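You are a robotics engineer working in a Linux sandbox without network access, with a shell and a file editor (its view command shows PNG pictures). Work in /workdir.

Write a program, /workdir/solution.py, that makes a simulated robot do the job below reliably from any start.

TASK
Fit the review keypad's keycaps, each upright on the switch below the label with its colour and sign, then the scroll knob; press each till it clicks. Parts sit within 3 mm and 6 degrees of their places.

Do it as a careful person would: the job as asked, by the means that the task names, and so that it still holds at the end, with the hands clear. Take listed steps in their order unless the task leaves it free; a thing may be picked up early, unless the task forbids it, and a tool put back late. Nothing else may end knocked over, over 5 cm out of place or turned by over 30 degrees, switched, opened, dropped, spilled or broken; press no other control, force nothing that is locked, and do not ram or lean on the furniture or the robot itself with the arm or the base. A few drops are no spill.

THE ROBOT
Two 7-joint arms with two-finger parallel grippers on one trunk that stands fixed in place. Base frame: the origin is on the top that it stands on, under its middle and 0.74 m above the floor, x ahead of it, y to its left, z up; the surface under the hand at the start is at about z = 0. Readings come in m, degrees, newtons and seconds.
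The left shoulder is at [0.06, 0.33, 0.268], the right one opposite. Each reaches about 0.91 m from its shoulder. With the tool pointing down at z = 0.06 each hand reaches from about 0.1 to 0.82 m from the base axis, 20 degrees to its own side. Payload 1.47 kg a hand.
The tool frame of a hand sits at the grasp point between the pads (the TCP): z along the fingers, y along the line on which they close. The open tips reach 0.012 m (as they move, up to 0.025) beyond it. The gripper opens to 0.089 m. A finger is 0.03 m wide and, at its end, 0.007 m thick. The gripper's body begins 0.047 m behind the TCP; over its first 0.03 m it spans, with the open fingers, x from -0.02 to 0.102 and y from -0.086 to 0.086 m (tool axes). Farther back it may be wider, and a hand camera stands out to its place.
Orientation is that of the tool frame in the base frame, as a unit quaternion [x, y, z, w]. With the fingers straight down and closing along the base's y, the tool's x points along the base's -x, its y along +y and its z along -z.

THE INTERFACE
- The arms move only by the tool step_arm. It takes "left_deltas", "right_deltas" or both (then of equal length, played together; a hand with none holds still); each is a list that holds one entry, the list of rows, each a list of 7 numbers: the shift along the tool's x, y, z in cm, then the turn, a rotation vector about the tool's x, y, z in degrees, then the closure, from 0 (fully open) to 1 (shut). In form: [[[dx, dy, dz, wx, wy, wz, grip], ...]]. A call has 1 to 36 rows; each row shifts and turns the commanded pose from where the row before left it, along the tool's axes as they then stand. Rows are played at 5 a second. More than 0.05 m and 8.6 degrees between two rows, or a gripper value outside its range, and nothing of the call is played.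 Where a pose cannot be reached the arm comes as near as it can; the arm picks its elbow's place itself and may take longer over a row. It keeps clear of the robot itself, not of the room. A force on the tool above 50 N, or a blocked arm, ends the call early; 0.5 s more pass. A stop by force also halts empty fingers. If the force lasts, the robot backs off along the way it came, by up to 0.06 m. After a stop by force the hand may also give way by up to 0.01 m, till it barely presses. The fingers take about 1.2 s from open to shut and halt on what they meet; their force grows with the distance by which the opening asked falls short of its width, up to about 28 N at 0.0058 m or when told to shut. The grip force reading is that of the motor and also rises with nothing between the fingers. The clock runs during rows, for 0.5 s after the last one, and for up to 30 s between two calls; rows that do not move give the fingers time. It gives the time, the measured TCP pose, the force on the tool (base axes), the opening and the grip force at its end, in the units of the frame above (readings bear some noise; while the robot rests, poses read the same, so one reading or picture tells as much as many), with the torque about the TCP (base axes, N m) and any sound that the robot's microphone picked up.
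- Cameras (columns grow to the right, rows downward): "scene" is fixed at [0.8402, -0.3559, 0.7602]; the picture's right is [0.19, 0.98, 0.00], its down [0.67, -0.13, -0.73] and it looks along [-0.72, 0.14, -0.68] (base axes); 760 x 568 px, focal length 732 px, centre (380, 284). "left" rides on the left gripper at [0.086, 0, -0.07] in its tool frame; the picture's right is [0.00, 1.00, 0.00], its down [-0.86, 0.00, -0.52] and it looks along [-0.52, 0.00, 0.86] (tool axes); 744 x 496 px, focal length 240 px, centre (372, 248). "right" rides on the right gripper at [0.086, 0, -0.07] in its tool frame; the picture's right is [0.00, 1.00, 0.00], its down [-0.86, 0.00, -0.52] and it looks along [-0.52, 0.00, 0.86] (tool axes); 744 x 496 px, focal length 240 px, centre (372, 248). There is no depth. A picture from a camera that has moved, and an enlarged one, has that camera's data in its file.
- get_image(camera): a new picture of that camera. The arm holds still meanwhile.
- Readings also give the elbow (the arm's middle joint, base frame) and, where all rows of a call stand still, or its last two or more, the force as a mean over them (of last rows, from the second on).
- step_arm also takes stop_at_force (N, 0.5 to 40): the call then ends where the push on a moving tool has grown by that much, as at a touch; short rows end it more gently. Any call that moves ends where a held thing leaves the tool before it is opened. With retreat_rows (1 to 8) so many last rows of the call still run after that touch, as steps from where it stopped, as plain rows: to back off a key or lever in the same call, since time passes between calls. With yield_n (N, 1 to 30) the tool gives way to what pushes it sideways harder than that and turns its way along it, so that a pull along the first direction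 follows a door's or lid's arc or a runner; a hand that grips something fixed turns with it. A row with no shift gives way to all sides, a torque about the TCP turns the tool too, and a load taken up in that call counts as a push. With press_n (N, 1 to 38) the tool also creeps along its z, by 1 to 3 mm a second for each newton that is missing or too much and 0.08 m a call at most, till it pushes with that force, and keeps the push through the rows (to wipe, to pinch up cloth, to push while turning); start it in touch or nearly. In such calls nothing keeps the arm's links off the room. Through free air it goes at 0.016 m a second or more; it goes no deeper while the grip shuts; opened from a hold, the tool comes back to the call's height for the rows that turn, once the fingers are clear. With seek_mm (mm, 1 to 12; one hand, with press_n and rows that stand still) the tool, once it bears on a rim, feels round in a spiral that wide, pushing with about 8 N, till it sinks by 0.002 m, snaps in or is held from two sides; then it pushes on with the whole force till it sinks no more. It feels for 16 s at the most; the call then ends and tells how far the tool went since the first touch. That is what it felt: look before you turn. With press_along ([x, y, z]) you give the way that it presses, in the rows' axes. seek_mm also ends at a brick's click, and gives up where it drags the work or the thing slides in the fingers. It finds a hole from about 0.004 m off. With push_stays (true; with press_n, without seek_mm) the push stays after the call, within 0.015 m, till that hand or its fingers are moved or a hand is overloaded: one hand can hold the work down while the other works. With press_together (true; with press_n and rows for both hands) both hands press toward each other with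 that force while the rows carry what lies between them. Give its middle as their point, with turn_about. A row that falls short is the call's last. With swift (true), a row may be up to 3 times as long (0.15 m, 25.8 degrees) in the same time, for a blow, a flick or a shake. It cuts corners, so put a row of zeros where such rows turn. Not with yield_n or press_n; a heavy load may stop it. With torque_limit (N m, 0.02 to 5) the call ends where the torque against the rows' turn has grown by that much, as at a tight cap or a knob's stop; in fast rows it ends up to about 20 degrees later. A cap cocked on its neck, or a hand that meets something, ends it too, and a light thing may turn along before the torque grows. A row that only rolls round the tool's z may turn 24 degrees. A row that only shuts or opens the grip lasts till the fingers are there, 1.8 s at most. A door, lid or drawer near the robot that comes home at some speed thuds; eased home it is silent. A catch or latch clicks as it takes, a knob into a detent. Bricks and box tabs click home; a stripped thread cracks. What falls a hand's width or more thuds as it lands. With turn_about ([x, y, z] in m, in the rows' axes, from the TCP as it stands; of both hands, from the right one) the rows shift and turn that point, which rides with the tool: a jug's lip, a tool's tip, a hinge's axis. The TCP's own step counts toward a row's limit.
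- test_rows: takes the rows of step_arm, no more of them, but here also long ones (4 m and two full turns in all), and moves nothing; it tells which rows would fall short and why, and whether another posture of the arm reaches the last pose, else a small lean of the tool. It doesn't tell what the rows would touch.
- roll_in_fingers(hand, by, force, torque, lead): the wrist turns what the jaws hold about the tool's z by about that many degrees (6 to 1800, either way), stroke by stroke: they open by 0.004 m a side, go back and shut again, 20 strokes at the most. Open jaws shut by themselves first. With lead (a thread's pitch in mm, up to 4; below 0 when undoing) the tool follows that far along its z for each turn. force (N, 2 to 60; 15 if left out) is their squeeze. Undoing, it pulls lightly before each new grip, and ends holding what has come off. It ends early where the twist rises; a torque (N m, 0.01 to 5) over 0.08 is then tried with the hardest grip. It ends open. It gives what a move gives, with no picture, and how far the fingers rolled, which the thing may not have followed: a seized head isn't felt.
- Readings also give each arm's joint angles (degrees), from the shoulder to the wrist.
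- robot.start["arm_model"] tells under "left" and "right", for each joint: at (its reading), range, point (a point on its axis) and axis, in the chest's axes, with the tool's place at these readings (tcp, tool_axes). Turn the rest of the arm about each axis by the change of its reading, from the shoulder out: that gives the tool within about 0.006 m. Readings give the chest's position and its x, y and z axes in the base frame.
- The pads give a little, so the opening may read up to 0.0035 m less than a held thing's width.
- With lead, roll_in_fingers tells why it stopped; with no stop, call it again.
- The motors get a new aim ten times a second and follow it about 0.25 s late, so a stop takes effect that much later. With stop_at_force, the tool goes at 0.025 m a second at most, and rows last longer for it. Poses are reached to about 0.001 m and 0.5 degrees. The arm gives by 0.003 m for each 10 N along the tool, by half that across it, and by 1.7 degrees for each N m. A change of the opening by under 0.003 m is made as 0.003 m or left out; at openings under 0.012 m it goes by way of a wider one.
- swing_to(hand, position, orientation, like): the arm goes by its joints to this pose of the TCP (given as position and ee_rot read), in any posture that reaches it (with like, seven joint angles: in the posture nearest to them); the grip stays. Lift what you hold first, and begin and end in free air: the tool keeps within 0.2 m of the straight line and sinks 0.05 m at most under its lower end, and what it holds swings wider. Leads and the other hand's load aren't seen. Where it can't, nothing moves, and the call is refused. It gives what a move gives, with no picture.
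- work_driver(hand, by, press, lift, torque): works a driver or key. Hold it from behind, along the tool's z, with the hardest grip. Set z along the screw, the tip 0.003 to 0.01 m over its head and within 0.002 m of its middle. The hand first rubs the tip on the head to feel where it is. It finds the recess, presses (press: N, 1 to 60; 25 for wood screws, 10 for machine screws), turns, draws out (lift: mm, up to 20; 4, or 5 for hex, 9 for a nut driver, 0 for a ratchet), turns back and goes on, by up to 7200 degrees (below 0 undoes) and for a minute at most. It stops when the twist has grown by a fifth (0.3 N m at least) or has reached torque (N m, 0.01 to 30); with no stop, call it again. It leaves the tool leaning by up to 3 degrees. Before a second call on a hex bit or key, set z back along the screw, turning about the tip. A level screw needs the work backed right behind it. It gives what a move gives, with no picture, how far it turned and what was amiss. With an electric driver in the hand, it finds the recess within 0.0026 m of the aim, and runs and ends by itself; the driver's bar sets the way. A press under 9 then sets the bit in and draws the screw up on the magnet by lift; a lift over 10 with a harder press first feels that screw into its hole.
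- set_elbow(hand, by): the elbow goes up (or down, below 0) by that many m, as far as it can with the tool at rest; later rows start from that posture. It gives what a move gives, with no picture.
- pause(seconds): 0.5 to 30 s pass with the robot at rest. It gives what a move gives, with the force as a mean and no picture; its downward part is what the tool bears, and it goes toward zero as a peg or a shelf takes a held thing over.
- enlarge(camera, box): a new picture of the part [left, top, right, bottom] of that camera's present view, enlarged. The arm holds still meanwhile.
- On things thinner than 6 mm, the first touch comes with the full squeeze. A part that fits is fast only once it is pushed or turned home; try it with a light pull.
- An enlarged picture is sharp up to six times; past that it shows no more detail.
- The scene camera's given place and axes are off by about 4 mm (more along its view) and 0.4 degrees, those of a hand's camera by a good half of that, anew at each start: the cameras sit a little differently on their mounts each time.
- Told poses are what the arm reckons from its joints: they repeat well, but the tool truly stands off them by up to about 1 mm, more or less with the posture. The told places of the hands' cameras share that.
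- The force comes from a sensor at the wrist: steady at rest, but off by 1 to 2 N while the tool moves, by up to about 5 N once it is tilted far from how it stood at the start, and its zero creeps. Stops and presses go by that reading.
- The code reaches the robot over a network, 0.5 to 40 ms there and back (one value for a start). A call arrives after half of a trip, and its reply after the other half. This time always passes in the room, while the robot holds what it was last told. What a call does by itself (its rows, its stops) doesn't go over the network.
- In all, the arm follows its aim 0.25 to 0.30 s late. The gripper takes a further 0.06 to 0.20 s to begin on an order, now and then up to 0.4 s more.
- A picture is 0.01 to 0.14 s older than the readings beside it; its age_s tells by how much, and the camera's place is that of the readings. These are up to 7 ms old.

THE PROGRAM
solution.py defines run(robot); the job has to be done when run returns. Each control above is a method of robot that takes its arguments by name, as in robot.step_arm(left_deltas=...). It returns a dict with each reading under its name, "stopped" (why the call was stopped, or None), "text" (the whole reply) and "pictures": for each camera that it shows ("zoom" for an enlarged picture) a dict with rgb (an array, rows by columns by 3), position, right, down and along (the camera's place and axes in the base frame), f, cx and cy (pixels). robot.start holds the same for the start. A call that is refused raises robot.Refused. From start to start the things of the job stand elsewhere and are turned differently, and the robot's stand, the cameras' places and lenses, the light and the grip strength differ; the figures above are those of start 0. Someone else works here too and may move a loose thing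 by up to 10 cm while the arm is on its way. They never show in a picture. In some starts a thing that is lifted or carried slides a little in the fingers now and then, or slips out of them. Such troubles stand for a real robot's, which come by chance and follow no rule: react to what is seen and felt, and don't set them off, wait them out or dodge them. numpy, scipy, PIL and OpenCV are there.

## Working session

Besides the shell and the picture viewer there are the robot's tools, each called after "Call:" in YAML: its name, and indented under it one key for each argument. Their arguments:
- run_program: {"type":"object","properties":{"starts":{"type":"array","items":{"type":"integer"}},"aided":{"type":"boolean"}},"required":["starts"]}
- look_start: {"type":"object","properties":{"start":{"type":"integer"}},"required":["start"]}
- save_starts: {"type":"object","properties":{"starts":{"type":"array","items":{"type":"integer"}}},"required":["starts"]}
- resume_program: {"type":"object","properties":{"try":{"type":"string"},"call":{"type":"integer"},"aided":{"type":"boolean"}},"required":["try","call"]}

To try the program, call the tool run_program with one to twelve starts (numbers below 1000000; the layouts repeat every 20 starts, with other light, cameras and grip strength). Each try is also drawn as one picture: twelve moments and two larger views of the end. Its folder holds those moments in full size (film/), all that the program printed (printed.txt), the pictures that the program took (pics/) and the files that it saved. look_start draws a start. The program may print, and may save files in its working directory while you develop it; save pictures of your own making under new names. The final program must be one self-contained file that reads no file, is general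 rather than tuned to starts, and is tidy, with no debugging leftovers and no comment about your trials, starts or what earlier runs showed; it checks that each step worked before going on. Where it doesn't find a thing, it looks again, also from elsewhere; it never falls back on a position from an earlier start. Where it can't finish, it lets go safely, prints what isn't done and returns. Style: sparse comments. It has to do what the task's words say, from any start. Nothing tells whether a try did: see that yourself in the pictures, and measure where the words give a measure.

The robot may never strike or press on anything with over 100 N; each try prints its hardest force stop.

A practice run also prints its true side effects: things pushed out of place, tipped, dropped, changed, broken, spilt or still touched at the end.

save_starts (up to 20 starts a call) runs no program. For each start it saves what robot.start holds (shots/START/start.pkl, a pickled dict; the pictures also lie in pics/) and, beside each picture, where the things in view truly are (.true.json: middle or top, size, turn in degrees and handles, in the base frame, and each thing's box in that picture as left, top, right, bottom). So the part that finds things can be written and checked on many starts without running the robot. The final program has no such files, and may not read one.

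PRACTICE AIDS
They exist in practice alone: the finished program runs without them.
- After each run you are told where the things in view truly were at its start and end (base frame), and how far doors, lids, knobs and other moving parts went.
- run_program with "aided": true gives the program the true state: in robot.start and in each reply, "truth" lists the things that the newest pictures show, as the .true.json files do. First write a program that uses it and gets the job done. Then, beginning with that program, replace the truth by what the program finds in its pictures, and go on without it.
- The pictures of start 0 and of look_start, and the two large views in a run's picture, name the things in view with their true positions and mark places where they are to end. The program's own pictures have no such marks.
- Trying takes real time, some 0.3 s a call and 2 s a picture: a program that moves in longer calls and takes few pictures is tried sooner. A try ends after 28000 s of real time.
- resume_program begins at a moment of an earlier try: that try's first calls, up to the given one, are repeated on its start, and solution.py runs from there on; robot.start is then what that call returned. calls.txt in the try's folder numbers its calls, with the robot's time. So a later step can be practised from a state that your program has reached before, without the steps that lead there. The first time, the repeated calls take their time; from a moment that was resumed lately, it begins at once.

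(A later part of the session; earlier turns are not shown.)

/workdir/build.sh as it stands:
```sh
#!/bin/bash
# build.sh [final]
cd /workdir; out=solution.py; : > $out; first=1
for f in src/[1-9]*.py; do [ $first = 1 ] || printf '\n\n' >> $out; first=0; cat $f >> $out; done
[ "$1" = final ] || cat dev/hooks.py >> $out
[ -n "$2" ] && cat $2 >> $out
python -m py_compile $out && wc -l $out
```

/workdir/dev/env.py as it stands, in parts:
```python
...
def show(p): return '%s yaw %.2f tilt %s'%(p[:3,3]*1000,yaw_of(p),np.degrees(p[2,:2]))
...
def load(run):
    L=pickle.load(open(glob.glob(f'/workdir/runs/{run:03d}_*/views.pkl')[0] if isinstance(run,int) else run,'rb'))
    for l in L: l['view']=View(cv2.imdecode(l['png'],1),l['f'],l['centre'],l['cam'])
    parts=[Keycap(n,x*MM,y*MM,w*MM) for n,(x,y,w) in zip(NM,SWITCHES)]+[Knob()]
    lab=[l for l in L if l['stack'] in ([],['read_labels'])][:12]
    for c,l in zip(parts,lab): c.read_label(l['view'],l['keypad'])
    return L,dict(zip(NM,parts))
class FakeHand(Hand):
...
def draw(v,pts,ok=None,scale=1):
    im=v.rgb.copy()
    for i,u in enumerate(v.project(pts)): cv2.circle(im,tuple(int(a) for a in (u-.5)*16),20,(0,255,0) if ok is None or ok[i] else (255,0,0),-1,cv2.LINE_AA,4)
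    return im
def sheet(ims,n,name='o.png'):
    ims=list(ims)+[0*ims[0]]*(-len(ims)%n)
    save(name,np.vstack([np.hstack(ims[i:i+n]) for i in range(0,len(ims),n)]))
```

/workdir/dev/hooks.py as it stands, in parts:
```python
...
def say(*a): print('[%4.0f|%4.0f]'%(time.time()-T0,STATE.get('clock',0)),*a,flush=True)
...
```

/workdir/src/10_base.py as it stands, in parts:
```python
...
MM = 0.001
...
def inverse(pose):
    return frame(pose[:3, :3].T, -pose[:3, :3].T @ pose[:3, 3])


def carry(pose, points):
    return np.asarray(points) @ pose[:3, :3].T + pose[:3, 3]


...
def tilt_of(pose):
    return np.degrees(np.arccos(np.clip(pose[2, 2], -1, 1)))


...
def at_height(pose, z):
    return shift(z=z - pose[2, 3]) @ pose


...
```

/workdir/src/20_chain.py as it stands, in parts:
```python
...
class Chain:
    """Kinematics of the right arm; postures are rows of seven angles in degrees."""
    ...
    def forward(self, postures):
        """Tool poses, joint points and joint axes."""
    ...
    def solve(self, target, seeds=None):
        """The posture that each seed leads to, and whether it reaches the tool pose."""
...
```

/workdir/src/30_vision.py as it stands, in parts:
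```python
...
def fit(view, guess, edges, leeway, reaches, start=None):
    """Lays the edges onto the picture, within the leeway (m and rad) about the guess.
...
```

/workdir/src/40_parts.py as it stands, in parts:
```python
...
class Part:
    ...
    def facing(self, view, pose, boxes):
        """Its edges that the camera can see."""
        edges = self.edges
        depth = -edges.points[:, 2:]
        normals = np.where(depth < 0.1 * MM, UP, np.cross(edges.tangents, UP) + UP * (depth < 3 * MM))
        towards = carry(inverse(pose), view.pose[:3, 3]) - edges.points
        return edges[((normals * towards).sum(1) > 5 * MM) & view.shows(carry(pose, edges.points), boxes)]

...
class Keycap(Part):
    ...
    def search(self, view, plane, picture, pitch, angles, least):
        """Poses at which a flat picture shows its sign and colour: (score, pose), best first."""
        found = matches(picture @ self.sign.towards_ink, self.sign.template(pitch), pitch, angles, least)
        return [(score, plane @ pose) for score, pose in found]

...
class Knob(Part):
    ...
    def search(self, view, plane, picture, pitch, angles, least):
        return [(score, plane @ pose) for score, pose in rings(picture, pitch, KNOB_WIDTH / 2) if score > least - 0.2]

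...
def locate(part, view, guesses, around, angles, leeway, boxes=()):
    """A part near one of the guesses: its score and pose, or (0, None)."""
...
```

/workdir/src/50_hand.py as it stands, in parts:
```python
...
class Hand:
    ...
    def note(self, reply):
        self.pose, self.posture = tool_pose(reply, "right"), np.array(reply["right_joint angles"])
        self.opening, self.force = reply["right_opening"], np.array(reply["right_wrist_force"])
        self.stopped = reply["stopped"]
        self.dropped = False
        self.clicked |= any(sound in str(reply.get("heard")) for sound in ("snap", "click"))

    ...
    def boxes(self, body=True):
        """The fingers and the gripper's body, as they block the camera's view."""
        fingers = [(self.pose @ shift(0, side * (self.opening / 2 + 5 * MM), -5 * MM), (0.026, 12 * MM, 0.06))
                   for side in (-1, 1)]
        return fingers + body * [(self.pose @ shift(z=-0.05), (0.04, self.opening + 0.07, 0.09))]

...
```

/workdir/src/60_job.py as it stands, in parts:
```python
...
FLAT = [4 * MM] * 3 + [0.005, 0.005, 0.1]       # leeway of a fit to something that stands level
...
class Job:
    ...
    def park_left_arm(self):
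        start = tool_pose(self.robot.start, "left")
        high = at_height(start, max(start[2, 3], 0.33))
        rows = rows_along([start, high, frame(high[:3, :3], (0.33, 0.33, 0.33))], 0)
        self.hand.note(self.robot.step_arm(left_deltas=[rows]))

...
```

```bash
cd /workdir && cat > dev/t8.py <<'E'
from env import *
L,P=load('/workdir/runs/014_start0/views.pkl')
print(len(L))
for i in range(109,len(L)): print(i,L[i]['stack'],L[i]['clock'])
k=P['knob']
ims=[]
for i in (111,112,114,117):
    l=L[i];v=l['view']
    ims.append(v.rgb)
sheet(ims,2)
E
cd dev && python t8.py; for s in 0 2 13; do grep -E "IN |press 7" ../runs/014_start$s/printed.txt | sed 's/^\[[^]]*\] *//' | awk '{printf "%s\n",$0}' | cut -c1-75 > /tmp/in$s.txt; done; paste /tmp/in2.txt /tmp/in13.txt | column -t -s$'\t'
```

```text
134
109 ['mount', 'set_on', 'measure_keypad'] 459.6
110 ['mount', 'set_on', 'measure_held'] 459.6
111 ['mount', 'take'] 477.5
112 ['mount', 'set_on', 'measure_held'] 486.5
113 ['mount', 'set_on', 'measure_keypad'] 486.5
114 ['mount', 'set_on', 'measure_held'] 489.4
115 ['mount', 'set_on', 'measure_keypad'] 489.4
116 ['mount', 'set_on', 'measure_keypad'] 494.3
117 ['mount', 'set_on', 'measure_held'] 494.3
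118 ['recover', 'find_keypad'] 513.3
119 ['recover', 'find_keypad', 'measure_keypad'] 513.3
120 ['recover', 'find_keypad', 'measure_keypad'] 513.3
121 ['recover', 'find_keypad', 'measure_keypad'] 513.3
122 ['recover', 'find_keypad'] 517.9
123 ['recover', 'find_keypad', 'measure_keypad'] 517.9
124 ['recover', 'find_keypad', 'measure_keypad'] 517.9
125 ['recover', 'find_keypad', 'measure_keypad'] 517.9
126 ['recover', 'find_keypad'] 524.8
127 ['recover', 'find_keypad', 'measure_keypad'] 524.8
128 ['recover', 'find_keypad', 'measure_keypad'] 524.8
129 ['recover', 'find_keypad', 'measure_keypad'] 524.8
130 ['recover', 'find_keypad'] 529.4
131 ['recover', 'find_keypad', 'measure_keypad'] 529.4
132 ['recover', 'find_keypad', 'measure_keypad'] 529.4
133 ['recover', 'find_keypad', 'measure_keypad'] 529.4bash: column: command not found
```

View /workdir/dev/o.png

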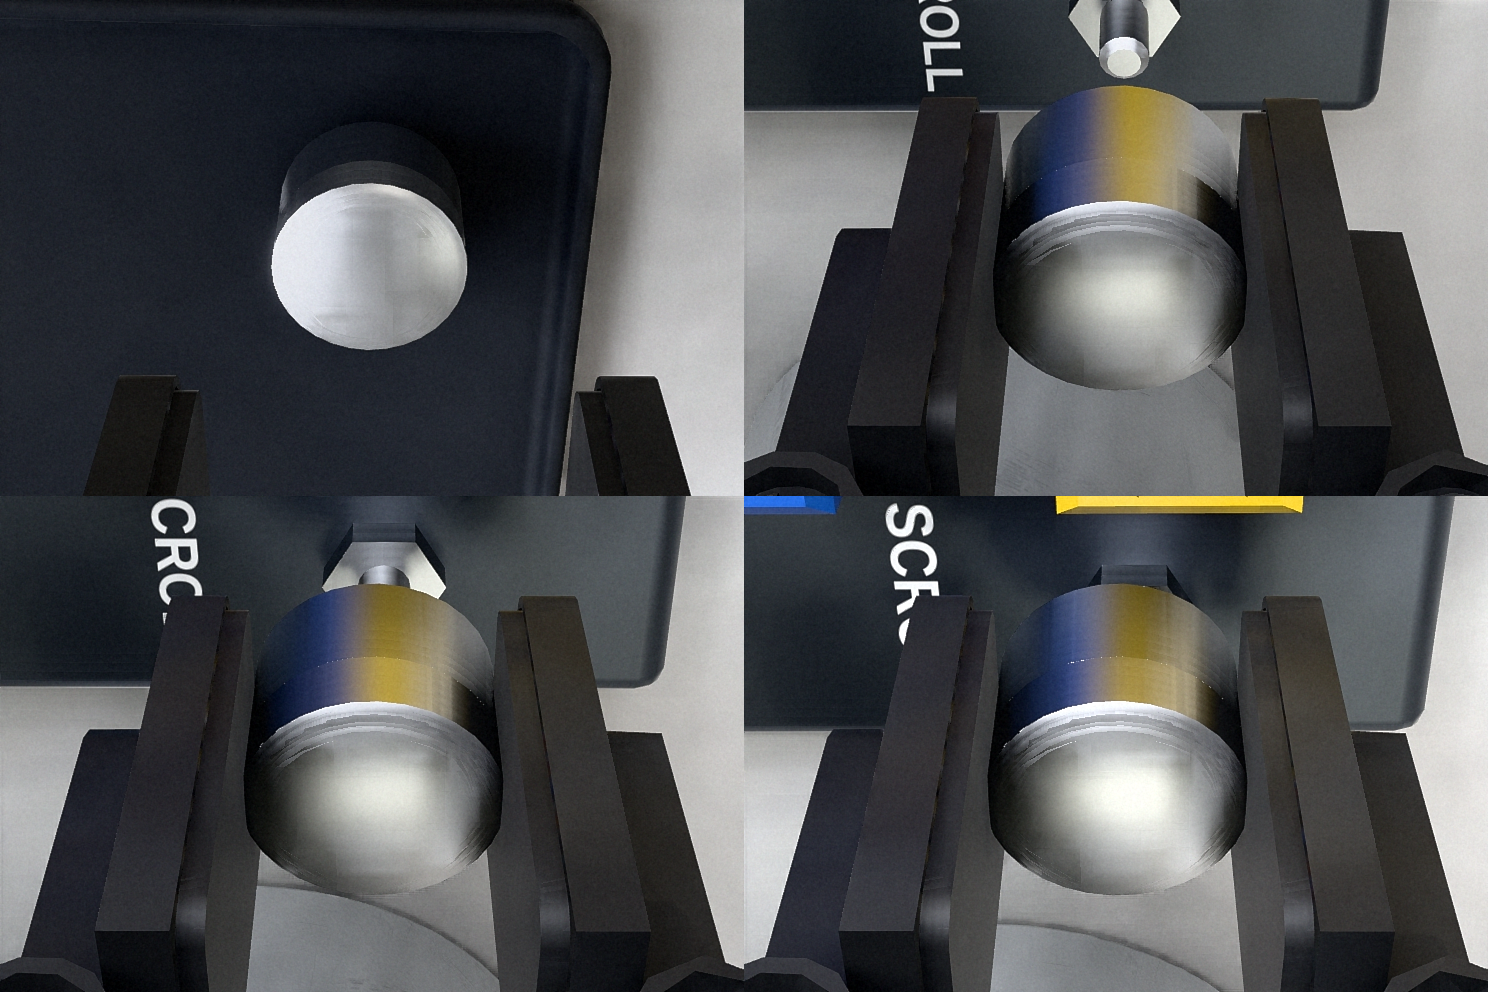

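```bash
cd /workdir && cat > dev/ins.py <<'E'
import sys,re,glob,numpy as np
np.set_printoptions(precision=2,suppress=True,linewidth=200)
def arr(s): return np.array([float(x) for x in re.search(r'\[([^\[\]]*)\]',s).group(1).split()])
for d in sys.argv[1:]:
  for f in sorted(glob.glob(f'/workdir/runs/{d}*/printed.txt')):
    print(f)
    out=''
    for l in open(f):
        t=re.sub(r'^\[[^]]*\] *','',l.strip())
        if t.startswith('== mount'): out=t.split()[2].ljust(7)
        elif t.startswith('settled'): s=arr(t)
        elif t.startswith('press 7'): a=arr(t);F=arr(t.split('F')[1]); out+=' |s%5.1f%5.1f p%5.1f%5.1f%5.1f F%2.0f'%(s[0],s[1],a[0],a[1],a[2],F[2])
        elif t.startswith('IN '): a=arr(t); print(out,' IN',a[:3],'x+z %.2f'%(a[0]+a[2]))
E
python dev/ins.py 012 014_start2 014_start13
```

```text
/workdir/runs/012_start7/printed.txt
report   IN [-0.38  0.33 -1.05] x+z -1.43
reply    IN [-2.23  0.13  1.19] x+z -1.04
remove   IN [-1.07 -0.25  0.61] x+z -0.46
five     IN [-0.66  0.08 -0.56] x+z -1.22
two      IN [-0.38 -0.18 -0.31] x+z -0.69
undo     IN [ 0.36 -0.39 -1.29] x+z -0.93
down     IN [ 0.87 -0.54 -2.22] x+z -1.35
/workdir/runs/014_start2/printed.txt
report  |s  0.5 -0.2 p -0.2  0.4 -1.2 F 5  IN [-0.22  0.23 -0.67] x+z -0.89
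reply   |s  0.1  0.2 p  0.0 -0.4  0.2 F 6  IN [-0.04 -0.1  -0.02] x+z -0.06
remove  |s -0.2  0.2 p  0.1 -0.6 -4.6 F 6 |s -0.3  0.3 p  0.3  0.0 -4.7 F 7 |s  0.0  0.3 p  0.8 -0.1 -7.3 F 6 |s  0.5  0.4 p -0.7  0.3 -1.0 F 2  IN [ 0.29  0.17 -1.08] x+z -0.79
five    |s  0.1  0.2 p -0.5 -0.3 -0.8 F 5  IN [-0.22 -0.2  -0.43] x+z -0.65
undo    |s  0.2  0.1 p  0.4 -0.4 -4.9 F 7 |s -0.1 -0.5 p -0.4 -0.5 -4.0 F 6 |s  0.1  0.2 p  1.2 -0.4 -5.0 F 7 |s  0.3  0.4 p -0.9  0.5 -1.2 F 9  IN [-0.16 -0.13 -0.61] x+z -0.77
two     |s  0.2 -0.2 p  0.2 -0.6 -4.0 F 8 |s -0.1  0.2 p  0.1 -0.3 -4.2 F 8 |s  0.7 -0.3 p  1.3 -0.8 -4.3 F 8 |s  0.3 -0.2 p -0.9  0.3 -0.8 F 3  IN [-0.38 -0.24 -0.43] x+z -0.81
down    |s  0.1 -0.9 p -0.1  0.1 -3.8 F 6 |s  0.2 -0.1 p -0.5 -0.0 -1.8 F-0  IN [ 0.13 -0.39 -1.52] x+z -1.39
four    |s  0.0  0.2 p -0.8  0.3 -1.9 F 0  IN [ 0.06 -0.06 -2.23] x+z -2.17
three   |s -0.1 -0.0 p -0.4  0.2 -0.9 F 8  IN [ 0.92  0.02 -1.69] x+z -0.77
one     |s  0.2  0.1 p  0.2 -0.5 -4.8 F 8 |s -0.3  0.3 p -0.7  0.4 -0.9 F 6  IN [ 0.84  0.22 -1.63] x+z -0.79
done    |s -0.2  0.2 p  0.1 -0.2 -2.5 F 6 |s -0.5  0.1 p  0.2 -0.2 -2.1 F 6  IN [ 0.58 -0.45 -1.75] x+z -1.17
up      |s -0.1 -0.3 p -0.9  0.5 -3.4 F 0 |s  0.3 -0.0 p -0.2  0.6 -2.2 F-1  IN [ 0.54  0.03 -1.82] x+z -1.28
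knob    |s -0.2  0.0 p -1.4  0.0  1.0 F 1  IN [-0.63  0.    1.23] x+z 0.60
/workdir/runs/014_start13/printed.txt
report  |s -0.5  0.4 p -1.3 -0.7 -0.4 F 8  IN [-0.33 -0.11 -0.57] x+z -0.90
remove  |s -0.1 -0.9 p -1.1 -0.4 -0.4 F 6  IN [-0.29  0.29 -0.65] x+z -0.94
reply   |s -0.2  0.0 p -1.1 -0.7 -0.4 F 8  IN [ 0.3   0.18 -1.  ] x+z -0.70
five    |s -0.3 -0.1 p -1.4  0.2 -2.9 F 5 |s -0.3 -0.6 p -0.1 -0.3 -4.0 F 6 |s -0.1 -0.3 p  0.6 -0.3 -4.0 F 8 |s  0.1  0.3 p -1.5 -0.5 -0.2 F 5  IN [-0.83  0.22 -0.14] x+z -0.97
undo    |s  0.5  0.2 p  0.6  0.2 -4.6 F 4 |s -0.8 -0.0 p -0.2 -0.2 -1.1 F 2  IN [-1.1   0.25 -0.68] x+z -1.78
two     |s -0.6 -0.3 p  0.0 -0.2 -0.7 F 8  IN [-0.3   0.28 -0.74] x+z -1.04
down    |s -0.1  0.3 p -0.3 -0.4 -0.8 F 4  IN [-0.67  0.16 -0.95] x+z -1.62
three   |s -0.1  0.3 p -0.0  0.3 -4.7 F 7 |s -0.7 -0.5 p  0.0 -0.5 -1.0 F 8  IN [-0.13  0.27 -1.09] x+z -1.22
one     |s -0.2 -0.2 p -0.1 -0.1 -0.6 F 8  IN [-0.    0.47 -1.11] x+z -1.11
up      |s  0.2 -0.1 p  0.1 -0.2 -0.5 F 7  IN [-0.06  0.28 -1.12] x+z -1.18
four    |s -0.8 -0.2 p -1.0 -0.5 -0.4 F 6  IN [-0.02  0.28 -0.86] x+z -0.88
done    |s -0.9 -0.1 p -0.8 -0.6 -1.0 F 6  IN [-0.18  0.21 -1.16] x+z -1.34
```

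```bash
cd /workdir && cat runs/014_start13/printed.txt | cut -c1-330 | grep -vE "pad #|held #|settled|press [0-9]|None snap|  at |IN " | cut -c1-260 | tail -75
```

```text
[ 932| 511]    no glide [112. -17. -73. 116. 163. -70. 131.] right hand would fall short: row 4, 5 (row 4: joint 1 at its end (1 is at the shoulder); short by 0.071 m and 47.0 degrees; another posture of the arm reaches the last pose)
done: the arm finds no way there
[ 941| 516]    stop/heard: stopped in row 7 (right hand): the force on the tool changed by as much as was asked; the commanded pose now lies on the row's line, as far along as the tool got None [ 345.5 -257.    32.8] open 0.0221 ['recover', 'lay_down']
[ 952| 523] keypad [189.17 -35.74  20.  ] yaw 113.7 tilt [0. 0.]
[ 956| 525]   tile #108 [ 0.35 -0.26] four:0.95 up:0.97 done:0.98
[ 956| 525] == mount up try 1
[ 957| 525]   route ('yaw -94 -> 114', array([-76.,  17.,  76., 138., 155., -41., -68.]), array([  0.,  21.,  61., 129., 153., -44., 146.]))
[ 973| 536]   taken [ 334.08 -379.33   18.91] yaw -93.9 tilt [0. 0.] [0.99 0.94] open 0.0221 J [100. -64. -82. 145. 111. -74. -23.]
[1017| 559] == mount four try 1
[1017| 559]   route ('yaw 93 -> -66', array([ 59., -16., -62., 152., 156., -38., 103.]), array([ 20.,  18.,  62., 132., 156., -42., -15.]))
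four: it has been moved
[1032| 568] keypad [189.34 -35.53  20.  ] yaw 113.7 tilt [0. 0.]
[1035| 570]   tile #119 [ 0.26 -0.38] four:0.93 done:0.97 knob:0.99
[1035| 570] == mount done try 2
[1036| 570]   route ('yaw 94 -> -66', array([-47.,  19.,  73., 136., 152., -42., 132.]), array([ 28.,  30.,  50., 114., 150., -49., -19.]))
[1049| 580]   taken [ 339.75 -256.9    19.26] yaw -85.8 tilt [0. 0.] [0.98 0.93] open 0.0221 J [ 128.  -24. -100.  137.  145.  -44.  140.]
[1051| 580]    no glide [ 128.  -24. -100.  137.  145.  -44.  140.] right hand would fall short: row 4, 5 (row 4: joint 1 at its end (1 is at the shoulder); short by 0.066 m and 44.0 degrees; another posture of the arm reaches the last pose)
[1053| 581]    swing False [ 28.  30.  50. 114. 150. -49. -19.] [114. -22. -85. 133. 152. -53. 133.]
[1056| 582]    swing False [ 26.  -3.  40. 146.   3.  36. 130.] [ 99. -25. -66. 122. 156. -71. 130.]
[1057| 582]    swing False [-14. -11.  81. 145.  18.  38. 119.] [ 99. -25. -66. 122. 156. -71. 130.]
[1061| 584]    swing False [ 28.  30.  50. 114. 150. -49. -19.] [112. -17. -73. 116. 163. -70. 131.]
[1061| 584]    swing False [ 26.  -3.  40. 146.   3.  36. 130.] [112. -17. -73. 116. 163. -70. 131.]
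[1062| 584]    swing False [-14. -11.  81. 145.  18.  38. 119.] [112. -17. -73. 116. 163. -70. 131.]
[1063| 584]    no glide [112. -17. -73. 116. 163. -70. 131.] right hand would fall short: row 4, 5 (row 4: joint 1 at its end (1 is at the shoulder); short by 0.071 m and 47.0 degrees; another posture of the arm reaches the last pose)
done: the arm finds no way there
[1072| 589]    stop/heard: stopped in row 6 (right hand): the force on the tool changed by as much as was asked; the commanded pose now lies on the row's line, as far along as the tool got None [ 345.5 -257.4   36.9] open 0.0221 ['recover', 'lay_down']
[1083| 595] keypad [189.01 -35.7   20.  ] yaw 113.7 tilt [0. 0.]
[1086| 598]   tile #123 [ 0.35 -0.26] four:0.95 done:0.95
[1086| 598] == mount four try 2
[1087| 598]   route ('yaw 94 -> -66', array([ 59., -20., -61., 154., 151., -40., 109.]), array([ 17.,  20.,  66., 132., 153., -43., -11.]))
[1101| 608]   taken [ 256.54 -378.9    19.27] yaw -86.2 tilt [0. 0.] [0.98 0.94] open 0.0221 J [ 75. -38. -68. 157. 132. -50. 134.]
[1102| 608]    no glide [ 75. -38. -68. 157. 132. -50. 134.] right hand would fall short: row 4, 5 (row 4: joint 1 at its end (1 is at the shoulder); short by 0.032 m and 22.0 degrees; another posture of the arm reaches the last pose)
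[1106| 610]    swing False [ 17.  20.  66. 132. 153. -43. -11.] [ 69. -48. -51. 148. 142. -71. 129.]
[1109| 611]    swing False [ 11. -37.  67. 158.  47.  50. 104.] [ 69. -49. -45. 140. 147. -81. 127.]
[1109| 611]    swing False [ 52. -18.  23. 161.  12.  37. 130.] [ 69. -49. -45. 140. 147. -81. 127.]
[1115| 613]    swing False [ 17.  20.  66. 132. 153. -43. -11.] [109. -14. -72. 115. 166. -69. 128.]
[1116| 613]    swing False [ 11. -37.  67. 158.  47.  50. 104.] [109. -14. -72. 115. 166. -69. 128.]
[1117| 613]    swing False [ 52. -18.  23. 161.  12.  37. 130.] [109. -14. -72. 115. 166. -69. 128.]
[1119| 613]    no glide [109. -14. -72. 115. 166. -69. 128.] right hand would fall short: row 4, 5 (row 4: joint 1 at its end (1 is at the shoulder); short by 0.035 m and 23.0 degrees; another posture of the arm reaches the last pose)
four: the arm finds no way there
[1132| 618]    stop/heard: stopped in row 6 (right hand): the force on the tool changed by as much as was asked; the commanded pose now lies on the row's line, as far along as the tool got None [ 339.8 -317.4   35. ] open 0.0221 ['recover', 'lay_down']
[1146| 624] keypad [189.15 -35.71  20.  ] yaw 113.7 tilt [0. 0.]
[1150| 627]   tile #127 [ 0.34 -0.32] four:0.94 done:0.95
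[1150| 627] == mount done try 3
[1152| 627]   route ('yaw 93 -> -66', array([-45.,  18.,  71., 135., 152., -42., 134.]), array([ 28.,  30.,  50., 114., 150., -49., -19.]))
[1172| 637]   taken [ 345.85 -257.65   21.29] yaw -90.7 tilt [0. 0.] [0.95 0.62] open 0.0228 J [ 134.  -20. -109.  134.  151.  -43.  137.]
[1174| 637]    no glide [ 134.  -20. -109.  134.  151.  -43.  137.] right hand would fall short: row 4, 5 (row 4: joint 1 at its end (1 is at the shoulder); short by 0.065 m and 43.0 degrees; another posture of the arm reaches the last pose)
[1179| 639]    swing False [ 28.  30.  50. 114. 150. -49. -19.] [117. -18. -91. 131. 156. -51. 132.]
[1185| 640]    swing False [ 26.  -3.  40. 146.   3.  36. 130.] [100. -22. -68. 120. 158. -70. 132.]
[1186| 640]    swing False [-13. -11.  81. 145.  18.  38. 119.] [100. -22. -68. 120. 158. -70. 132.]
[1191| 642]    swing False [ 28.  30.  50. 114. 150. -49. -19.] [110. -16. -73. 116. 164. -70. 135.]
[1192| 642]    swing False [ 26.  -3.  40. 146.   3.  36. 130.] [110. -16. -73. 116. 164. -70. 135.]
[1193| 642]    swing False [-13. -11.  81. 145.  18.  38. 119.] [110. -16. -73. 116. 164. -70. 135.]
[1194| 642]    no glide [110. -16. -73. 116. 164. -70. 135.] right hand would fall short: row 4, 5 (row 4: joint 1 at its end (1 is at the shoulder); short by 0.071 m and 48.0 degrees; another posture of the arm reaches the last pose)
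done: the arm finds no way there
[1206| 647]    stop/heard: stopped in row 7 (right hand): the force on the tool changed by as much as was asked; the commanded pose now lies on the row's line, as far along as the tool got None [ 347.1 -257.1   35.9] open 0.0228 ['recover', 'lay_down']
[1219| 654] keypad [189.12 -35.61  20.  ] yaw 113.7 tilt [0. 0.]
[1223| 656]   tile #131 [ 0.35 -0.26] four:0.94 done:0.94
[1223| 656] == mount four try 3
[1224| 656]   route ('yaw 94 -> -66', array([-64.,  19.,  78., 138., 151., -42., 122.]), array([ 15.,  21.,  70., 133., 150., -44.,  -8.]))
[1231| 661]    no glide [112. -26. -94. 139. 141. -46. 133.] every row is in reach
[1240| 668]    swing True [-64.  19.  78. 138. 151. -42. 122.] [-64.  18.  77. 138. 152. -42. 121.]
[1252| 674]   taken [ 340.91 -319.6    19.55] yaw -86.5 tilt [0. 0.] [0.97 0.94] open 0.0221 J [-64.  19.  77. 138. 151. -42. 121.]
[1302| 697] == mount done try 4
[1303| 697]   route ('yaw 88 -> -66', array([-45.,  18.,  71., 135., 153., -42., 138.]), array([ 33.,  28.,  44., 114., 154., -48., -23.]))
[1321| 710]   taken [ 344.49 -257.73   20.81] yaw -95.6 tilt [0. 0.] [0.95 0.62] open 0.0221 J [ -54.   73.   98.  143.  107.  -82. -175.]
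[1374| 733] == mount knob try 0
[1384| 733]   route None
[1391| 733]   route ('yaw -0 -> -0', array([ -94.,   35.,   99.,  157.,  144.,  -58., -140.]), array([ -30.,   39.,   55.,  114.,  154.,  -64., -141.]))
[1407| 750]   taken [ 167.56 -374.77   20.67] yaw 0.0 tilt [0. 0.] [0.99 0.69] open 0.024 J [ -91.   50.  100.  159.  134.  -68. -126.]
[1418| 755]    stop/heard: stopped in row 7 (right hand): the force on the tool changed by as much as was asked; the commanded pose now lies on the row's line, as far along as the tool got None [ 358.1 -256.7   36.6] open 0.024 ['mount', 'restage', 'lay_down']
knob: moved to where it can be taken the right way
Giving up: the keypad is nowhere to be seen
Not done: the knob is not fitted.
[1473| 782] end
```

View /workdir/runs/014_start0/film/10_435s.png

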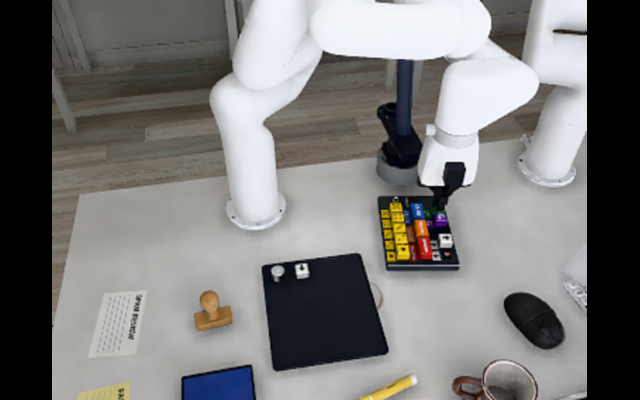

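```bash
cd /workdir/dev && cat > t9.py <<'E'
from env import *
st=pickle.load(open('/workdir/shots/0/start.pkl','rb'))
c=Chain(st)
print(c.limits.tolist())
for q in ([10,31,85,138,137,-48,-43],[27,35,63,118,140,-52,123],[128,-24,-100,137,145,-44,140],[65,-9,-1,154,0,36,75]):
    t,p,a=c.forward(np.array([q],float)); print(q,t[0,:3,3]*1000,'\n',p[0,[1,3,4,5,6]]*1000)
a,b=np.array([114,-22,-85,133,152,-53,133.]),np.array([28,30,50,114,150,-49,-19.])
t,p,_=c.forward(np.linspace(a,b,9))
print(np.c_[t[:,:3,3]*1000,p[:,3]*1000,p[:,5]*1000,[180-tilt_of(x) for x in t]].round())
E
python t9.py
```

```text
[[-175.0, 175.0], [-116.0, 118.0], [-175.0, 175.0], [-3.0, 181.0], [-175.0, 175.0], [-95.0, 178.0], [-175.0, 175.0]]
[10, 31, 85, 138, 137, -48, -43] [115.19 -46.56  83.12] 
 [[  60.   -330.1   267.9 ]
 [ 203.42 -251.64  516.68]
 [  72.15   15.27  330.08]
 [  72.15   15.27  330.08]
 [ 116.31  -46.27  232.91]]
[27, 35, 63, 118, 140, -52, 123] [161.74  28.49  83.48] 
 [[  60.   -330.1   267.9 ]
 [ 205.91 -203.21  494.22]
 [ 133.96   98.87  330.34]
 [ 133.96   98.87  330.34]
 [ 162.49   28.57  233.27]]
[128, -24, -100, 137, 145, -44, 140] [ 338.98 -256.18   83.72] 
 [[  60.   -330.1   267.9 ]
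 [ 179.26 -398.84  531.83]
 [ 383.38 -195.82  330.81]
 [ 383.38 -195.82  330.81]
 [ 338.61 -256.7   233.52]]
[65, -9, -1, 154, 0, 36, 75] [207.48 -26.4   81.4 ] 
 [[  60.   -330.1   267.9 ]
 [  63.38 -325.06  565.51]
 [ 176.72  -91.15  329.44]
 [ 176.72  -91.15  329.44]
 [ 209.04  -24.24  231.18]]
[[ 337. -257.  141.  151. -405.  541.  390. -200.  387.    0.]
 [ 359. -232.  180.  121. -377.  555.  366. -160.  428.   10.]
 [ 369. -201.  204.  101. -342.  562.  339. -112.  444.   17.]
 [ 368. -164.  206.   94. -304.  563.  313.  -61.  436.   22.]
 [ 357. -126.  188.   98. -269.  557.  290.  -14.  411.   24.]
 [ 337.  -89.  156.  113. -239.  546.  268.   26.  377.   22.]
 [ 305.  -54.  120.  136. -219.  533.  247.   57.  346.   18.]
 [ 263.  -17.   93.  165. -209.  519.  227.   79.  329.   10.]
 [ 217.   22.   87.  196. -212.  505.  211.   95.  335.    1.]]
```

```bash
cd /workdir && grep -h "swing" runs/014_start{0,2,13}/printed.txt | grep True | cut -c1-150; grep -h "swing_to" runs/014_start13/calls.txt | head -8 | cut -c1-300
cat > dev/x2.py <<'E'
def _run(robot):
    job=Job(robot); h=job.hand; c=h.chain
    job.park_left_arm()
    def go(q,z=None):
        q=np.array(q,float); t=c.forward(q[None])[0][0]
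        if z is not None:
            t=at_height(t,z); q=c.solve(t,[q])[0][0]
        try:
            r=robot.swing_to(hand='right',position=t[:3,3].tolist(),like=q.tolist(),orientation=Rotation.from_matrix(t[:3,:3]).as_quat().tolist())
            h.note(r); say('ok',q.round(),'->',h.posture.round(),r['text'][:160].replace('\n',' '))
            return True
        except robot.Refused as e: say('refused',h.posture.round(),'->',q.round(),e)
    bad=[114,-22,-85,133,152,-53,133]
    go([60,-10,-30,140,0,45,100],0.25)
    go([100,-15,-70,130,0,50,130],0.25)
    go(bad,0.2) or go([114,-22,-85,133,80,-20,133]) and go(bad,0.2)
    go(bad,0.14)
    if not go([28,30,50,114,150,-49,-19],0.14):
        go([28,30,50,114,150,-49,130],0.14) and go(bad,0.14)
        go([-47,19,73,136,152,-42,132],0.14) and go(bad,0.14)
        q=h.posture.copy(); q[1]=0; q[3]=110
        go(q); q[0],q[2]=q[0]+q[2]-50,50; go(q)
        go([28,30,50,114,150,-49,-19],0.14)
    for q in ([-47,19,73,136,152,-42,132],[28,30,50,114,150,-49,-19],[-92,32,118,158,139,-46,-30],[65,-9,-1,154,0,36,75],[-75,34,113,157,136,-47,-12],[49,-7,7,151,1,36,-114],[-2,-9,6,153,1,35,92],[49,-7,7,151,1,36,-114]):
        go(q,0.12)
E
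./build.sh dev dev/x2.py
```

```text
[ 290| 167]    swing True [-21.  23.  59. 126. 151. -45. -26.] [-23.  24.  61. 127. 149. -45. -25.]
[  22|  15]    swing True [   5.  -30.   52.  146.   28.   56. -143.] [   9.  -28.   49.  147.   26.   55. -141.]
[ 167|  99]    swing True [-36.  24.  54. 123. 152. -45. -68.] [-38.  26.  57. 123. 150. -46. -66.]
[ 130|  82]    swing True [-81.  26.  86. 139. 141. -45. 126.] [-79.  22.  82. 139. 146. -43. 120.]
[ 666| 358]    swing True [ -79.  -23.   50.  159. -152.  -39.  131.] [ -80.  -24.   51.  159. -151.  -40.  129.]
[ 809| 443]    swing True [ 80.  -4. -24. 158. 160. -45. -22.] [ 82.  -4. -26. 158. 160. -45. -22.]
[ 860| 474]    swing True [  80.  -29.  -66.  160.  151.  -49. -134.] [  79.  -29.  -65.  160.  151.  -49. -134.]
[1240| 668]    swing True [-64.  19.  78. 138. 151. -42. 122.] [-64.  18.  77. 138. 152. -42. 121.]
70 80.3 s swing_to
319 356.2 s swing_to
395 441.2 s swing_to
428 472.5 s swing_to
638 666.7 s swing_to
1212 solution.py
```

Call:
run_program:
  starts: [13]

```text
start 13: the program ran to its end; ended at 48 s after 14 calls; force stops 0; side effects: none; picture: runs/015_start13/film.png
truly, at the start (base frame, m): review keypad middle [0.188, -0.035, 0.017], turned 114.0 degrees; one-star keycap middle [0.189, -0.24, 0.012], turned -88.0 degrees; two-star keycap middle [0.287, -0.335, 0.012], turned -102.0 degrees; three-star keycap middle [0.232, -0.376, 0.012], turned -4.0 degrees; four-star keycap middle [0.238, -0.288, 0.012], turned -90.0 degrees; five-star keycap middle [0.293, -0.248, 0.012], turned -99.0 degrees; remove keycap middle [0.336, -0.377, 0.012], turned -91.0 degrees; report keycap middle [0.344, -0.257, 0.012], turned -98.0 degrees; reply keycap middle [0.34, -0.317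, 0.012], turned -94.0 degrees; up keycap middle [0.183, -0.328, 0.012], turned -94.0 degrees; down keycap middle [0.241, -0.244, 0.012], turned -94.0 degrees; undo keycap middle [0.284, -0.379, 0.012], turned 176.0 degrees; done keycap middle [0.186, -0.284, 0.012], turned -85.0 degrees; scroll knob middle [0.18, -0.372, 0.013], turned -94.0 degrees; index card middle [0.24, -0.64, 0.0], turned -6.0 degrees; left mouse button middle [0.405, 0.06, 0.031], slid to -0.0 (shut 0.0, open 0.001)
truly, at the end (base frame, m): review keypad middle [0.188, -0.035, 0.017], turned 114.0 degrees; one-star keycap middle [0.189, -0.24, 0.012], turned -88.0 degrees; two-star keycap middle [0.287, -0.335, 0.012], turned -102.0 degrees; three-star keycap middle [0.232, -0.376, 0.012], turned -4.0 degrees; four-star keycap middle [0.238, -0.288, 0.012], turned -90.0 degrees; five-star keycap middle [0.293, -0.248, 0.012], turned -99.0 degrees; remove keycap middle [0.336, -0.377, 0.012], turned -91.0 degrees; report keycap middle [0.344, -0.257, 0.012], turned -98.0 degrees; reply keycap middle [0.34, -0.317, 0.012], turned -94.0 degrees; up keycap middle [0.183, -0.328, 0.012], turned -94.0 degrees; down keycap middle [0.241, -0.244, 0.012], turned -94.0 degrees; undo keycap middle [0.284, -0.379, 0.012], turned 176.0 degrees; done keycap middle [0.186, -0.284, 0.012], turned -85.0 degrees; scroll knob middle [0.18, -0.372, 0.013], turned -94.0 degrees; mouse back button middle [0.366, 0.079, 0.027], slid to -0.0 (shut 0.0, open 0.001); computer mouse middle [0.375, 0.056, 0.018], turned -77.0 degrees
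truly, parts that move: left mouse button slides from 0 (shut) to 1 (open) mm: -0 at the start, -0 to -0 on the way, -0 at the end; letter f key slides from 0 (shut) to 1 (open) mm: -0 at the start, -0 to -0 on the way, -0 at the end; right mouse button slides from 0 (shut) to 1 (open) mm: -0 at the start, -0 to -0 on the way, -0 at the end; right arrow key slides from 0 (shut) to 1 (open) mm: -0 at the start, -0 to -0 on the way, -0 at the end; mouse back button slides from 0 (shut) to 1 (open) mm: -0 at the start, -0 to -0 on the way, -0 at the end
. 153. -53. 132.] clock: 12.9 left_position: [0.3297, 0.3295, 0.3298] left_ee_rot: [0.0, 1.0, 0.0, 0.0] left_wrist_force: [0.1, -0.4, 0.2] left_ft_torque: [0.06, 0.02, 0.0] left_
[  20|  17] ok [ 24.  26.  55. 111. 155. -56. -24.] -> [ 23.  26.  56. 111. 154. -56. -23.] clock: 16.7 left_position: [0.3297, 0.3296, 0.3298] left_ee_rot: [0.0, 1.0, 0.0, 0.0] left_wrist_force: [0.0, -0.3, 0.0] left_ft_torque: [0.05, 0.0, 0.0] left_o
[  24|  20] ok [-58.  15.  83. 133. 159. -47. 124.] -> [-58.  14.  81. 133. 161. -46. 122.] clock: 20.3 left_position: [0.3298, 0.3295, 0.3298] left_ee_rot: [0.0, 1.0, 0.0, 0.0] left_wrist_force: [0.0, -0.4, 0.1] left_ft_torque: [0.06, 0.01, 0.01] left
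[  28|  24] ok [ 25.  27.  53. 112. 153. -53. -22.] -> [ 24.  28.  55. 112. 152. -54. -21.] clock: 23.8 left_position: [0.3297, 0.3296, 0.3298] left_ee_rot: [0.0, 1.0, 0.0, 0.0] left_wrist_force: [0.0, -0.5, 0.0] left_ft_torque: [0.07, 0.0, 0.01] left_
[  32|  27] ok [-95.  37. 124. 156. 142. -54. -31.] -> [-94.  40. 123. 156. 139. -55. -28.] clock: 26.9 left_position: [0.3297, 0.3295, 0.3298] left_ee_rot: [0.0, 1.0, 0.0, 0.0] left_wrist_force: [-0.1, -0.5, 0.1] left_ft_torque: [0.06, -0.02, 0.01] le
[  36|  31] ok [ 65. -15.  -1. 152.  -0.  44.  75.] -> [ 63. -15.   2. 152.   1.  44.  74.] clock: 30.6 left_position: [0.3297, 0.3295, 0.3298] left_ee_rot: [0.0, 1.0, 0.0, 0.0] left_wrist_force: [0.0, -0.5, 0.2] left_ft_torque: [0.07, 0.0, 0.0] left_o
[  40|  34] ok [-79.  39. 120. 155. 139. -55. -14.] -> [-78.  41. 120. 155. 138. -56. -11.] clock: 34.3 left_position: [0.3298, 0.3295, 0.33] left_ee_rot: [0.0, 1.0, 0.0, 0.0] left_wrist_force: [-0.1, -0.4, 0.3] left_ft_torque: [0.06, -0.01, 0.0] left_
[  45|  38] ok [  49.  -12.    7.  149.    2.   43. -115.] -> [  48.  -12.    8.  149.    2.   43. -115.] clock: 37.9 left_position: [0.3297, 0.3296, 0.33] left_ee_rot: [0.0, 1.0, 0.0, 0.0] left_wrist_force: [0.0, -0.6, 0.2] left_ft_torque: [0.09, -0.01, 0.0] left_o
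[  50|  43] ok [ -2. -14.   6. 151.   2.  42.  92.] -> [ -5. -14.   9. 151.   3.  42.  90.] clock: 42.7 left_position: [0.3298, 0.3296, 0.33] left_ee_rot: [0.0, 1.0, 0.0, 0.0] left_wrist_force: [-0.1, -0.4, 0.3] left_ft_torque: [0.05, -0.01, 0.0] left_
[  55|  48] ok [  49.  -12.    7.  149.    2.   43. -115.] -> [  47.  -12.    9.  149.    2.   43. -115.] clock: 47.5 left_position: [0.3297, 0.3296, 0.33] left_ee_rot: [0.0, 1.0, 0.0, 0.0] left_wrist_force: [0.1, -0.5, 0.4] left_ft_torque: [0.07, 0.01, 0.0] left_op
[  55|  48] end
```

```bash
cd /workdir && head -5 runs/015_start13/printed.txt | cut -c1-200; grep -B2 -h "swing" runs/01[0-3]*/printed.txt | cut -c1-200 | head -40; grep -B3 -A1 "swing" runs/014_start13/printed.txt | cut -c1-200 | sed -n 1,48p
```

```text
[   8|   6] ok [ 60. -18. -28. 130.  -4.  62. 104.] -> [ 57. -17. -25. 130.  -2.  62. 103.] clock: 6.4 left_position: [0.3297, 0.3296, 0.3298] left_ee_rot: [0.0, 1.0, 0.0, 0.0] left_wrist_force: [0.0,
[  10|   8] ok [ 95. -19. -63. 124.  -4.  59. 135.] -> [ 90. -17. -59. 124.  -0.  59. 132.] clock: 7.8 left_position: [0.3297, 0.3295, 0.3298] left_ee_rot: [0.0, 1.0, 0.0, 0.0] left_wrist_force: [0.2,
[  14|  12] ok [102. -22. -72. 128. 156. -62. 129.] -> [100. -19. -72. 127. 159. -61. 126.] clock: 11.9 left_position: [0.3298, 0.3295, 0.3298] left_ee_rot: [0.0, 1.0, 0.0, 0.0] left_wrist_force: [0.1
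[  16|  13] ok [114. -22. -85. 133. 152. -53. 133.] -> [114. -21. -86. 133. 153. -53. 132.] clock: 12.9 left_position: [0.3297, 0.3295, 0.3298] left_ee_rot: [0.0, 1.0, 0.0, 0.0] left_wrist_force: [0.1
[  20|  17] ok [ 24.  26.  55. 111. 155. -56. -24.] -> [ 23.  26.  56. 111. 154. -56. -23.] clock: 16.7 left_position: [0.3297, 0.3296, 0.3298] left_ee_rot: [0.0, 1.0, 0.0, 0.0] left_wrist_force: [0.0
[ 706| 388]   route ('yaw -177 -> 174', array([ -68.,  -20.,   60.,  152., -154.,  -41.,  -33.]), array([ -10.,    9.,   60.,  135.,  -12.,   41., -115.]))
[ 726| 403]   taken [ 271.95 -314.36   19.8 ] yaw 3.3 tilt [0. 0.] [0.98 0.93] open 0.0221 J [ -64.  -15.   58.  150. -160.  -40.  -25.]
three: the arm can't swing there: it found no way there; nothing moved
Giving up: the arm can't swing there: it found no way there; nothing moved
[ 116|  70]    press 16 [ 0.14 -0.06  0.72] F [-1.8 -1.5 16.1]
[ 117|  71] == mount remove try 0
[ 118|  71]   route ('yaw 89 -> -66', array([-81.,  26.,  86., 139., 141., -45., 126.]), array([-12.,  27.,  84., 138., 141., -46., -14.]))
[ 130|  82]    swing True [-81.  26.  86. 139. 141. -45. 126.] [-79.  22.  82. 139. 146. -43. 120.]
[ 139|  88]   taken [ 336.11 -378.47   18.64] yaw -91.2 tilt [0. 0.] [0.98 0.97] open 0.0221 J [-78.  22.  80. 138. 148. -43. 118.]
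--
[ 645| 340] == mount three try 0
[ 647| 340]   route ('yaw -4 -> 114', array([ -79.,  -23.,   50.,  159., -152.,  -39.,  131.]), array([ -43.,  -23.,   99.,  138., -146.,  -44.,   97.]))
[ 655| 348]    no glide [-175.   13.  161.  156.  174.  -36.  175.] every row is in reach
[ 666| 358]    swing True [ -79.  -23.   50.  159. -152.  -39.  131.] [ -80.  -24.   51.  159. -151.  -40.  129.]
[ 675| 364]   taken [ 232.52 -376.22   20.04] yaw -4.1 tilt [0. 0.] [0.98 0.97] open 0.0221 J [ -85.  -25.   54.  159. -148.  -42.  125.]
--
[ 784| 426]   route None
[ 790| 426]   route ('yaw -85 -> -85', array([ 39.,  -4.,  16., 157., 163., -44., -26.]), array([ 25.,  17.,  11., 129., 153., -49., -38.]))
[ 795| 431]    no glide [ -39.  -32.   81.  147. -135.  -48.   73.] right hand would fall short: row 4, 5 (row 4: the arm would meet the robot's body; short by 0.107 m and 51.0 degrees; another postur
[ 799| 433]    swing False [ 39.  -4.  16. 157. 163. -44. -26.] [ -26.  -41.   55.  132. -147.  -77.   78.]
[ 809| 443]    swing True [ 80.  -4. -24. 158. 160. -45. -22.] [ 82.  -4. -26. 158. 160. -45. -22.]
[ 819| 448]   taken [ 186.64 -284.57   19.75] yaw -84.9 tilt [0. 0.] [0.99 0.84] open 0.0221 J [ 80.  -5. -24. 158. 160. -44. -22.]
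--
[ 844| 463]   route None
[ 851| 463]   route ('yaw -4 -> -4', array([-104.,   24.,  116.,  159.,  155.,  -47., -140.]), array([ -54.,   26.,   55.,  126.,  155.,  -54., -157.]))
[ 854| 468]    no glide [-71.  17. 126. 106. 167. -84.  57.] right hand would fall short: row 4, 5 (row 4: joint 5, 7 at its end (1 is at the shoulder); short by 0.083 m and 28.0 degrees; another post
[ 854| 468]    swing False [-104.   24.  116.  159.  155.  -47. -140.] [-71.  17. 126. 106. 167. -84.  57.]
[ 860| 474]    swing True [  80.  -29.  -66.  160.  151.  -49. -134.] [  79.  -29.  -65.  160.  151.  -49. -134.]
[ 871| 480]   taken [ 179.12 -329.36   18.27] yaw -93.8 tilt [0. 0.] [0.99 0.93] open 0.0221 J [  77.  -28.  -64.  160.  152.  -48. -136.]
--
[ 901| 496]   route ('yaw 94 -> -66', array([-46.,  20.,  72., 135., 151., -43., 132.]), array([ 28.,  30.,  50., 114., 149., -49., -19.]))
[ 917| 506]   taken [ 345.54 -257.43   19.  ] yaw -85.4 tilt [0. 0.] [0.97 0.96] open 0.0221 J [ 137.  -18. -114.  134.  156.  -41.  127.]
[ 918| 506]    no glide [ 137.  -18. -114.  134.  156.  -41.  127.] right hand would fall short: row 4, 5 (row 4: joint 1 at its end (1 is at the shoulder); short by 0.065 m and 42.0 degrees; another 
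[ 922| 508]    swing False [ 28.  30.  50. 114. 149. -49. -19.] [117. -15. -93. 131. 160. -50. 123.]
[ 925| 509]    swing False [ 26.  -3.  40. 146.   3.  36. 130.] [100. -22. -68. 120. 158. -70. 127.]
[ 926| 509]    swing False [-13. -11.  81. 145.  18.  38. 119.] [100. -22. -68. 120. 158. -70. 127.]
[ 929| 511]    swing False [ 28.  30.  50. 114. 149. -49. -19.] [112. -17. -73. 116. 163. -70. 131.]
[ 930| 511]    swing False [ 26.  -3.  40. 146.   3.  36. 130.] [112. -17. -73. 116. 163. -70. 131.]
[ 930| 511]    swing False [-13. -11.  81. 145.  18.  38. 119.] [112. -17. -73. 116. 163. -70. 131.]
[ 932| 511]    no glide [112. -17. -73. 116. 163. -70. 131.] right hand would fall short: row 4, 5 (row 4: joint 1 at its end (1 is at the shoulder); short by 0.071 m and 47.0 degrees; another posture
--
[1036| 570]   route ('yaw 94 -> -66', array([-47.,  19.,  73., 136., 152., -42., 132.]), array([ 28.,  30.,  50., 114., 150., -49., -19.]))
[1049| 580]   taken [ 339.75 -256.9    19.26] yaw -85.8 tilt [0. 0.] [0.98 0.93] open 0.0221 J [ 128.  -24. -100.  137.  145.  -44.  140.]
[1051| 580]    no glide [ 128.  -24. -100.  137.  145.  -44.  140.] right hand would fall short: row 4, 5 (row 4: joint 1 at its end (1 is at the shoulder); short by 0.066 m and 44.0 degrees; another 
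[1053| 581]    swing False [ 28.  30.  50. 114. 150. -49. -19.] [114. -22. -85. 133. 152. -53. 133.]
[1056| 582]    swing False [ 26.  -3.  40. 146.   3.  36. 130.] [ 99. -25. -66. 122. 156. -71. 130.]
[1057| 582]    swing False [-14. -11.  81. 145.  18.  38. 119.] [ 99. -25. -66. 122. 156. -71. 130.]
[1061| 584]    swing False [ 28.  30.  50. 114. 150. -49. -19.] [112. -17. -73. 116. 163. -70. 131.]
[1061| 584]    swing False [ 26.  -3.  40. 146.   3.  36. 130.] [112. -17. -73. 116. 163. -70. 131.]
[1062| 584]    swing False [-14. -11.  81. 145.  18.  38. 119.] [112. -17. -73. 116. 163. -70. 131.]
[1063| 584]    no glide [112. -17. -73. 116. 163. -70. 131.] right hand would fall short: row 4, 5 (row 4: joint 1 at its end (1 is at the shoulder); short by 0.071 m and 47.0 degrees; another posture
--
```

```bash
cd /workdir && grep -A22 "mount knob" runs/014_start2/printed.txt | cut -c1-170; cd dev; cat > t8.py <<'E'
from env import *
ims=[]
for s in (0,2,13):
    L,P=load(f'/workdir/runs/014_start{s}/views.pkl')
    k=P['knob']
    idx=[i for i,l in enumerate(L) if l['part']=='knob' and l['stack'][-1] in('measure_held','take')]
    for i in idx[:3]:
        l=L[i];v=l['view'];h=FakeHand(l)
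        if l['stack'][-1]=='take': g=l['poses'][12]; lee=FLAT; ar=.012
        else: g=l['tool']@l['held']; lee=[3*MM]*3+[.03,.03,.02]; ar=.008
        sc,p=locate(k,v,[g],ar,[0],lee,h.boxes(body=False))
        print(s,i,l['stack'][-1],np.array(locate.info),show(p),(inverse(l['tool'])@p)[:3,3]*1000)
        e=k.facing(v,p,h.boxes(body=False))
        _,ag=fit(v,p,e,[1e-6]*6,[.0005])
        ims.append(draw(v,carry(p,e.points),ag)[:,150:600])
sheet(ims[:6],3)
E
python t8.py
```

```text
[ 931| 494] == mount knob try 0
[ 935| 494]   route ('yaw 135 -> -180', array([-95.,  34., 116., 158., 137., -47., 103.]), array([ 14.,  34.,  55., 113., 144., -52.,  88.]))
[ 954| 510]   taken [ 253.56 -323.96   21.32] yaw -0.0 tilt [0. 0.] [0.99 0.7 ] open 0.0235 J [-108.   21.  123.  155.  152.  -40.   83.]
[ 961| 513]    held #130 [-2.07  0.28 14.21] d [ 1.61 -1.19 -1.53 -1.15 -0.81  0.01] [0.68 0.93]
[ 963| 513]    pad #131 [ 0.25  0.14  0.06  0.14 -0.11  0.02] [347.     0.97]
[ 968| 516]    held #132 [-1.93  0.28 14.08] d [-0.1   0.09  0.13  0.08 -0.16  0.  ] [0.66 0.93]
[ 969| 516]    pad #133 [ 0.07  0.05 -0.05 -0.01  0.   -0.02] [356.     0.96]
[ 971| 518]    settled [-0.18  0.03 -0.   -0.14  0.02  0.14]
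[ 976| 520]    press 7 [-1.4   0.02  0.96 -0.14 -0.1   0.  ] F [0.7 0.  0.9]
[ 977| 520]    pad #134 [ 0.03 -0.26  0.12 -0.   -0.01  0.01] [308.     0.95]
[ 978| 520]    held #135 [-1.71  0.28 13.94] d [-0.15  0.15  0.15 -1.06 -0.91 -0.01] [0.65 0.77]
[ 978| 520]   IN knob [-0.63  0.    1.23  0.08 -1.4  -0.  ]
[ 987| 526]    press 8 [0.18 0.49 1.29] F [-0.9 -2.5 12.1]
[ 990| 527]    press 16 [0.18 0.54 1.19] F [-1.1 -2.  14.6]
[ 993| 529]    press 24 [0.08 0.54 0.99] F [-0.2 -2.9 25.4]
[ 997| 530]    stop/heard: None snap [285.2 -10.5  66.2] open 0.0 ['mount', 'press_home', 'press']
[ 997| 530]    press 31 [0.17 0.23 0.19] F [-0.1 -2.8 31.9]
[1003| 535] end
0 111 take [0.99 0.71] [ 249.11 -309.27   21.24] yaw -0.01 tilt [-0.23 -0.06] [ 1.14 -2.06 64.9 ]
0 112 measure_held [0.78 0.88] [115.42 -44.28  71.72] yaw 78.24 tilt [-0.44  1.69] [ 0.3   0.16 13.26]
0 114 measure_held [0.71 0.79] [115.22 -43.47  57.14] yaw 78.11 tilt [ 0.22 -0.16] [ 0.17  0.11 13.33]
2 129 take [0.99 0.7 ] [ 253.56 -323.96   21.32] yaw -0.00 tilt [-0.06  0.02] [-0.22 -0.11 63.24]
2 130 measure_held [0.68 0.93] [286.64 -10.06  70.17] yaw 45.32 tilt [ 0.73 -1.21] [-2.07  0.28 14.21]
2 132 measure_held [0.66 0.93] [284.75 -10.64  56.24] yaw 45.27 tilt [0.07 0.18] [-1.93  0.28 14.08]
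13 146 take [0.99 0.69] [ 167.56 -374.77   20.67] yaw 0.02 tilt [-0.19 -0.1 ] [14.65  2.07 64.53]
```

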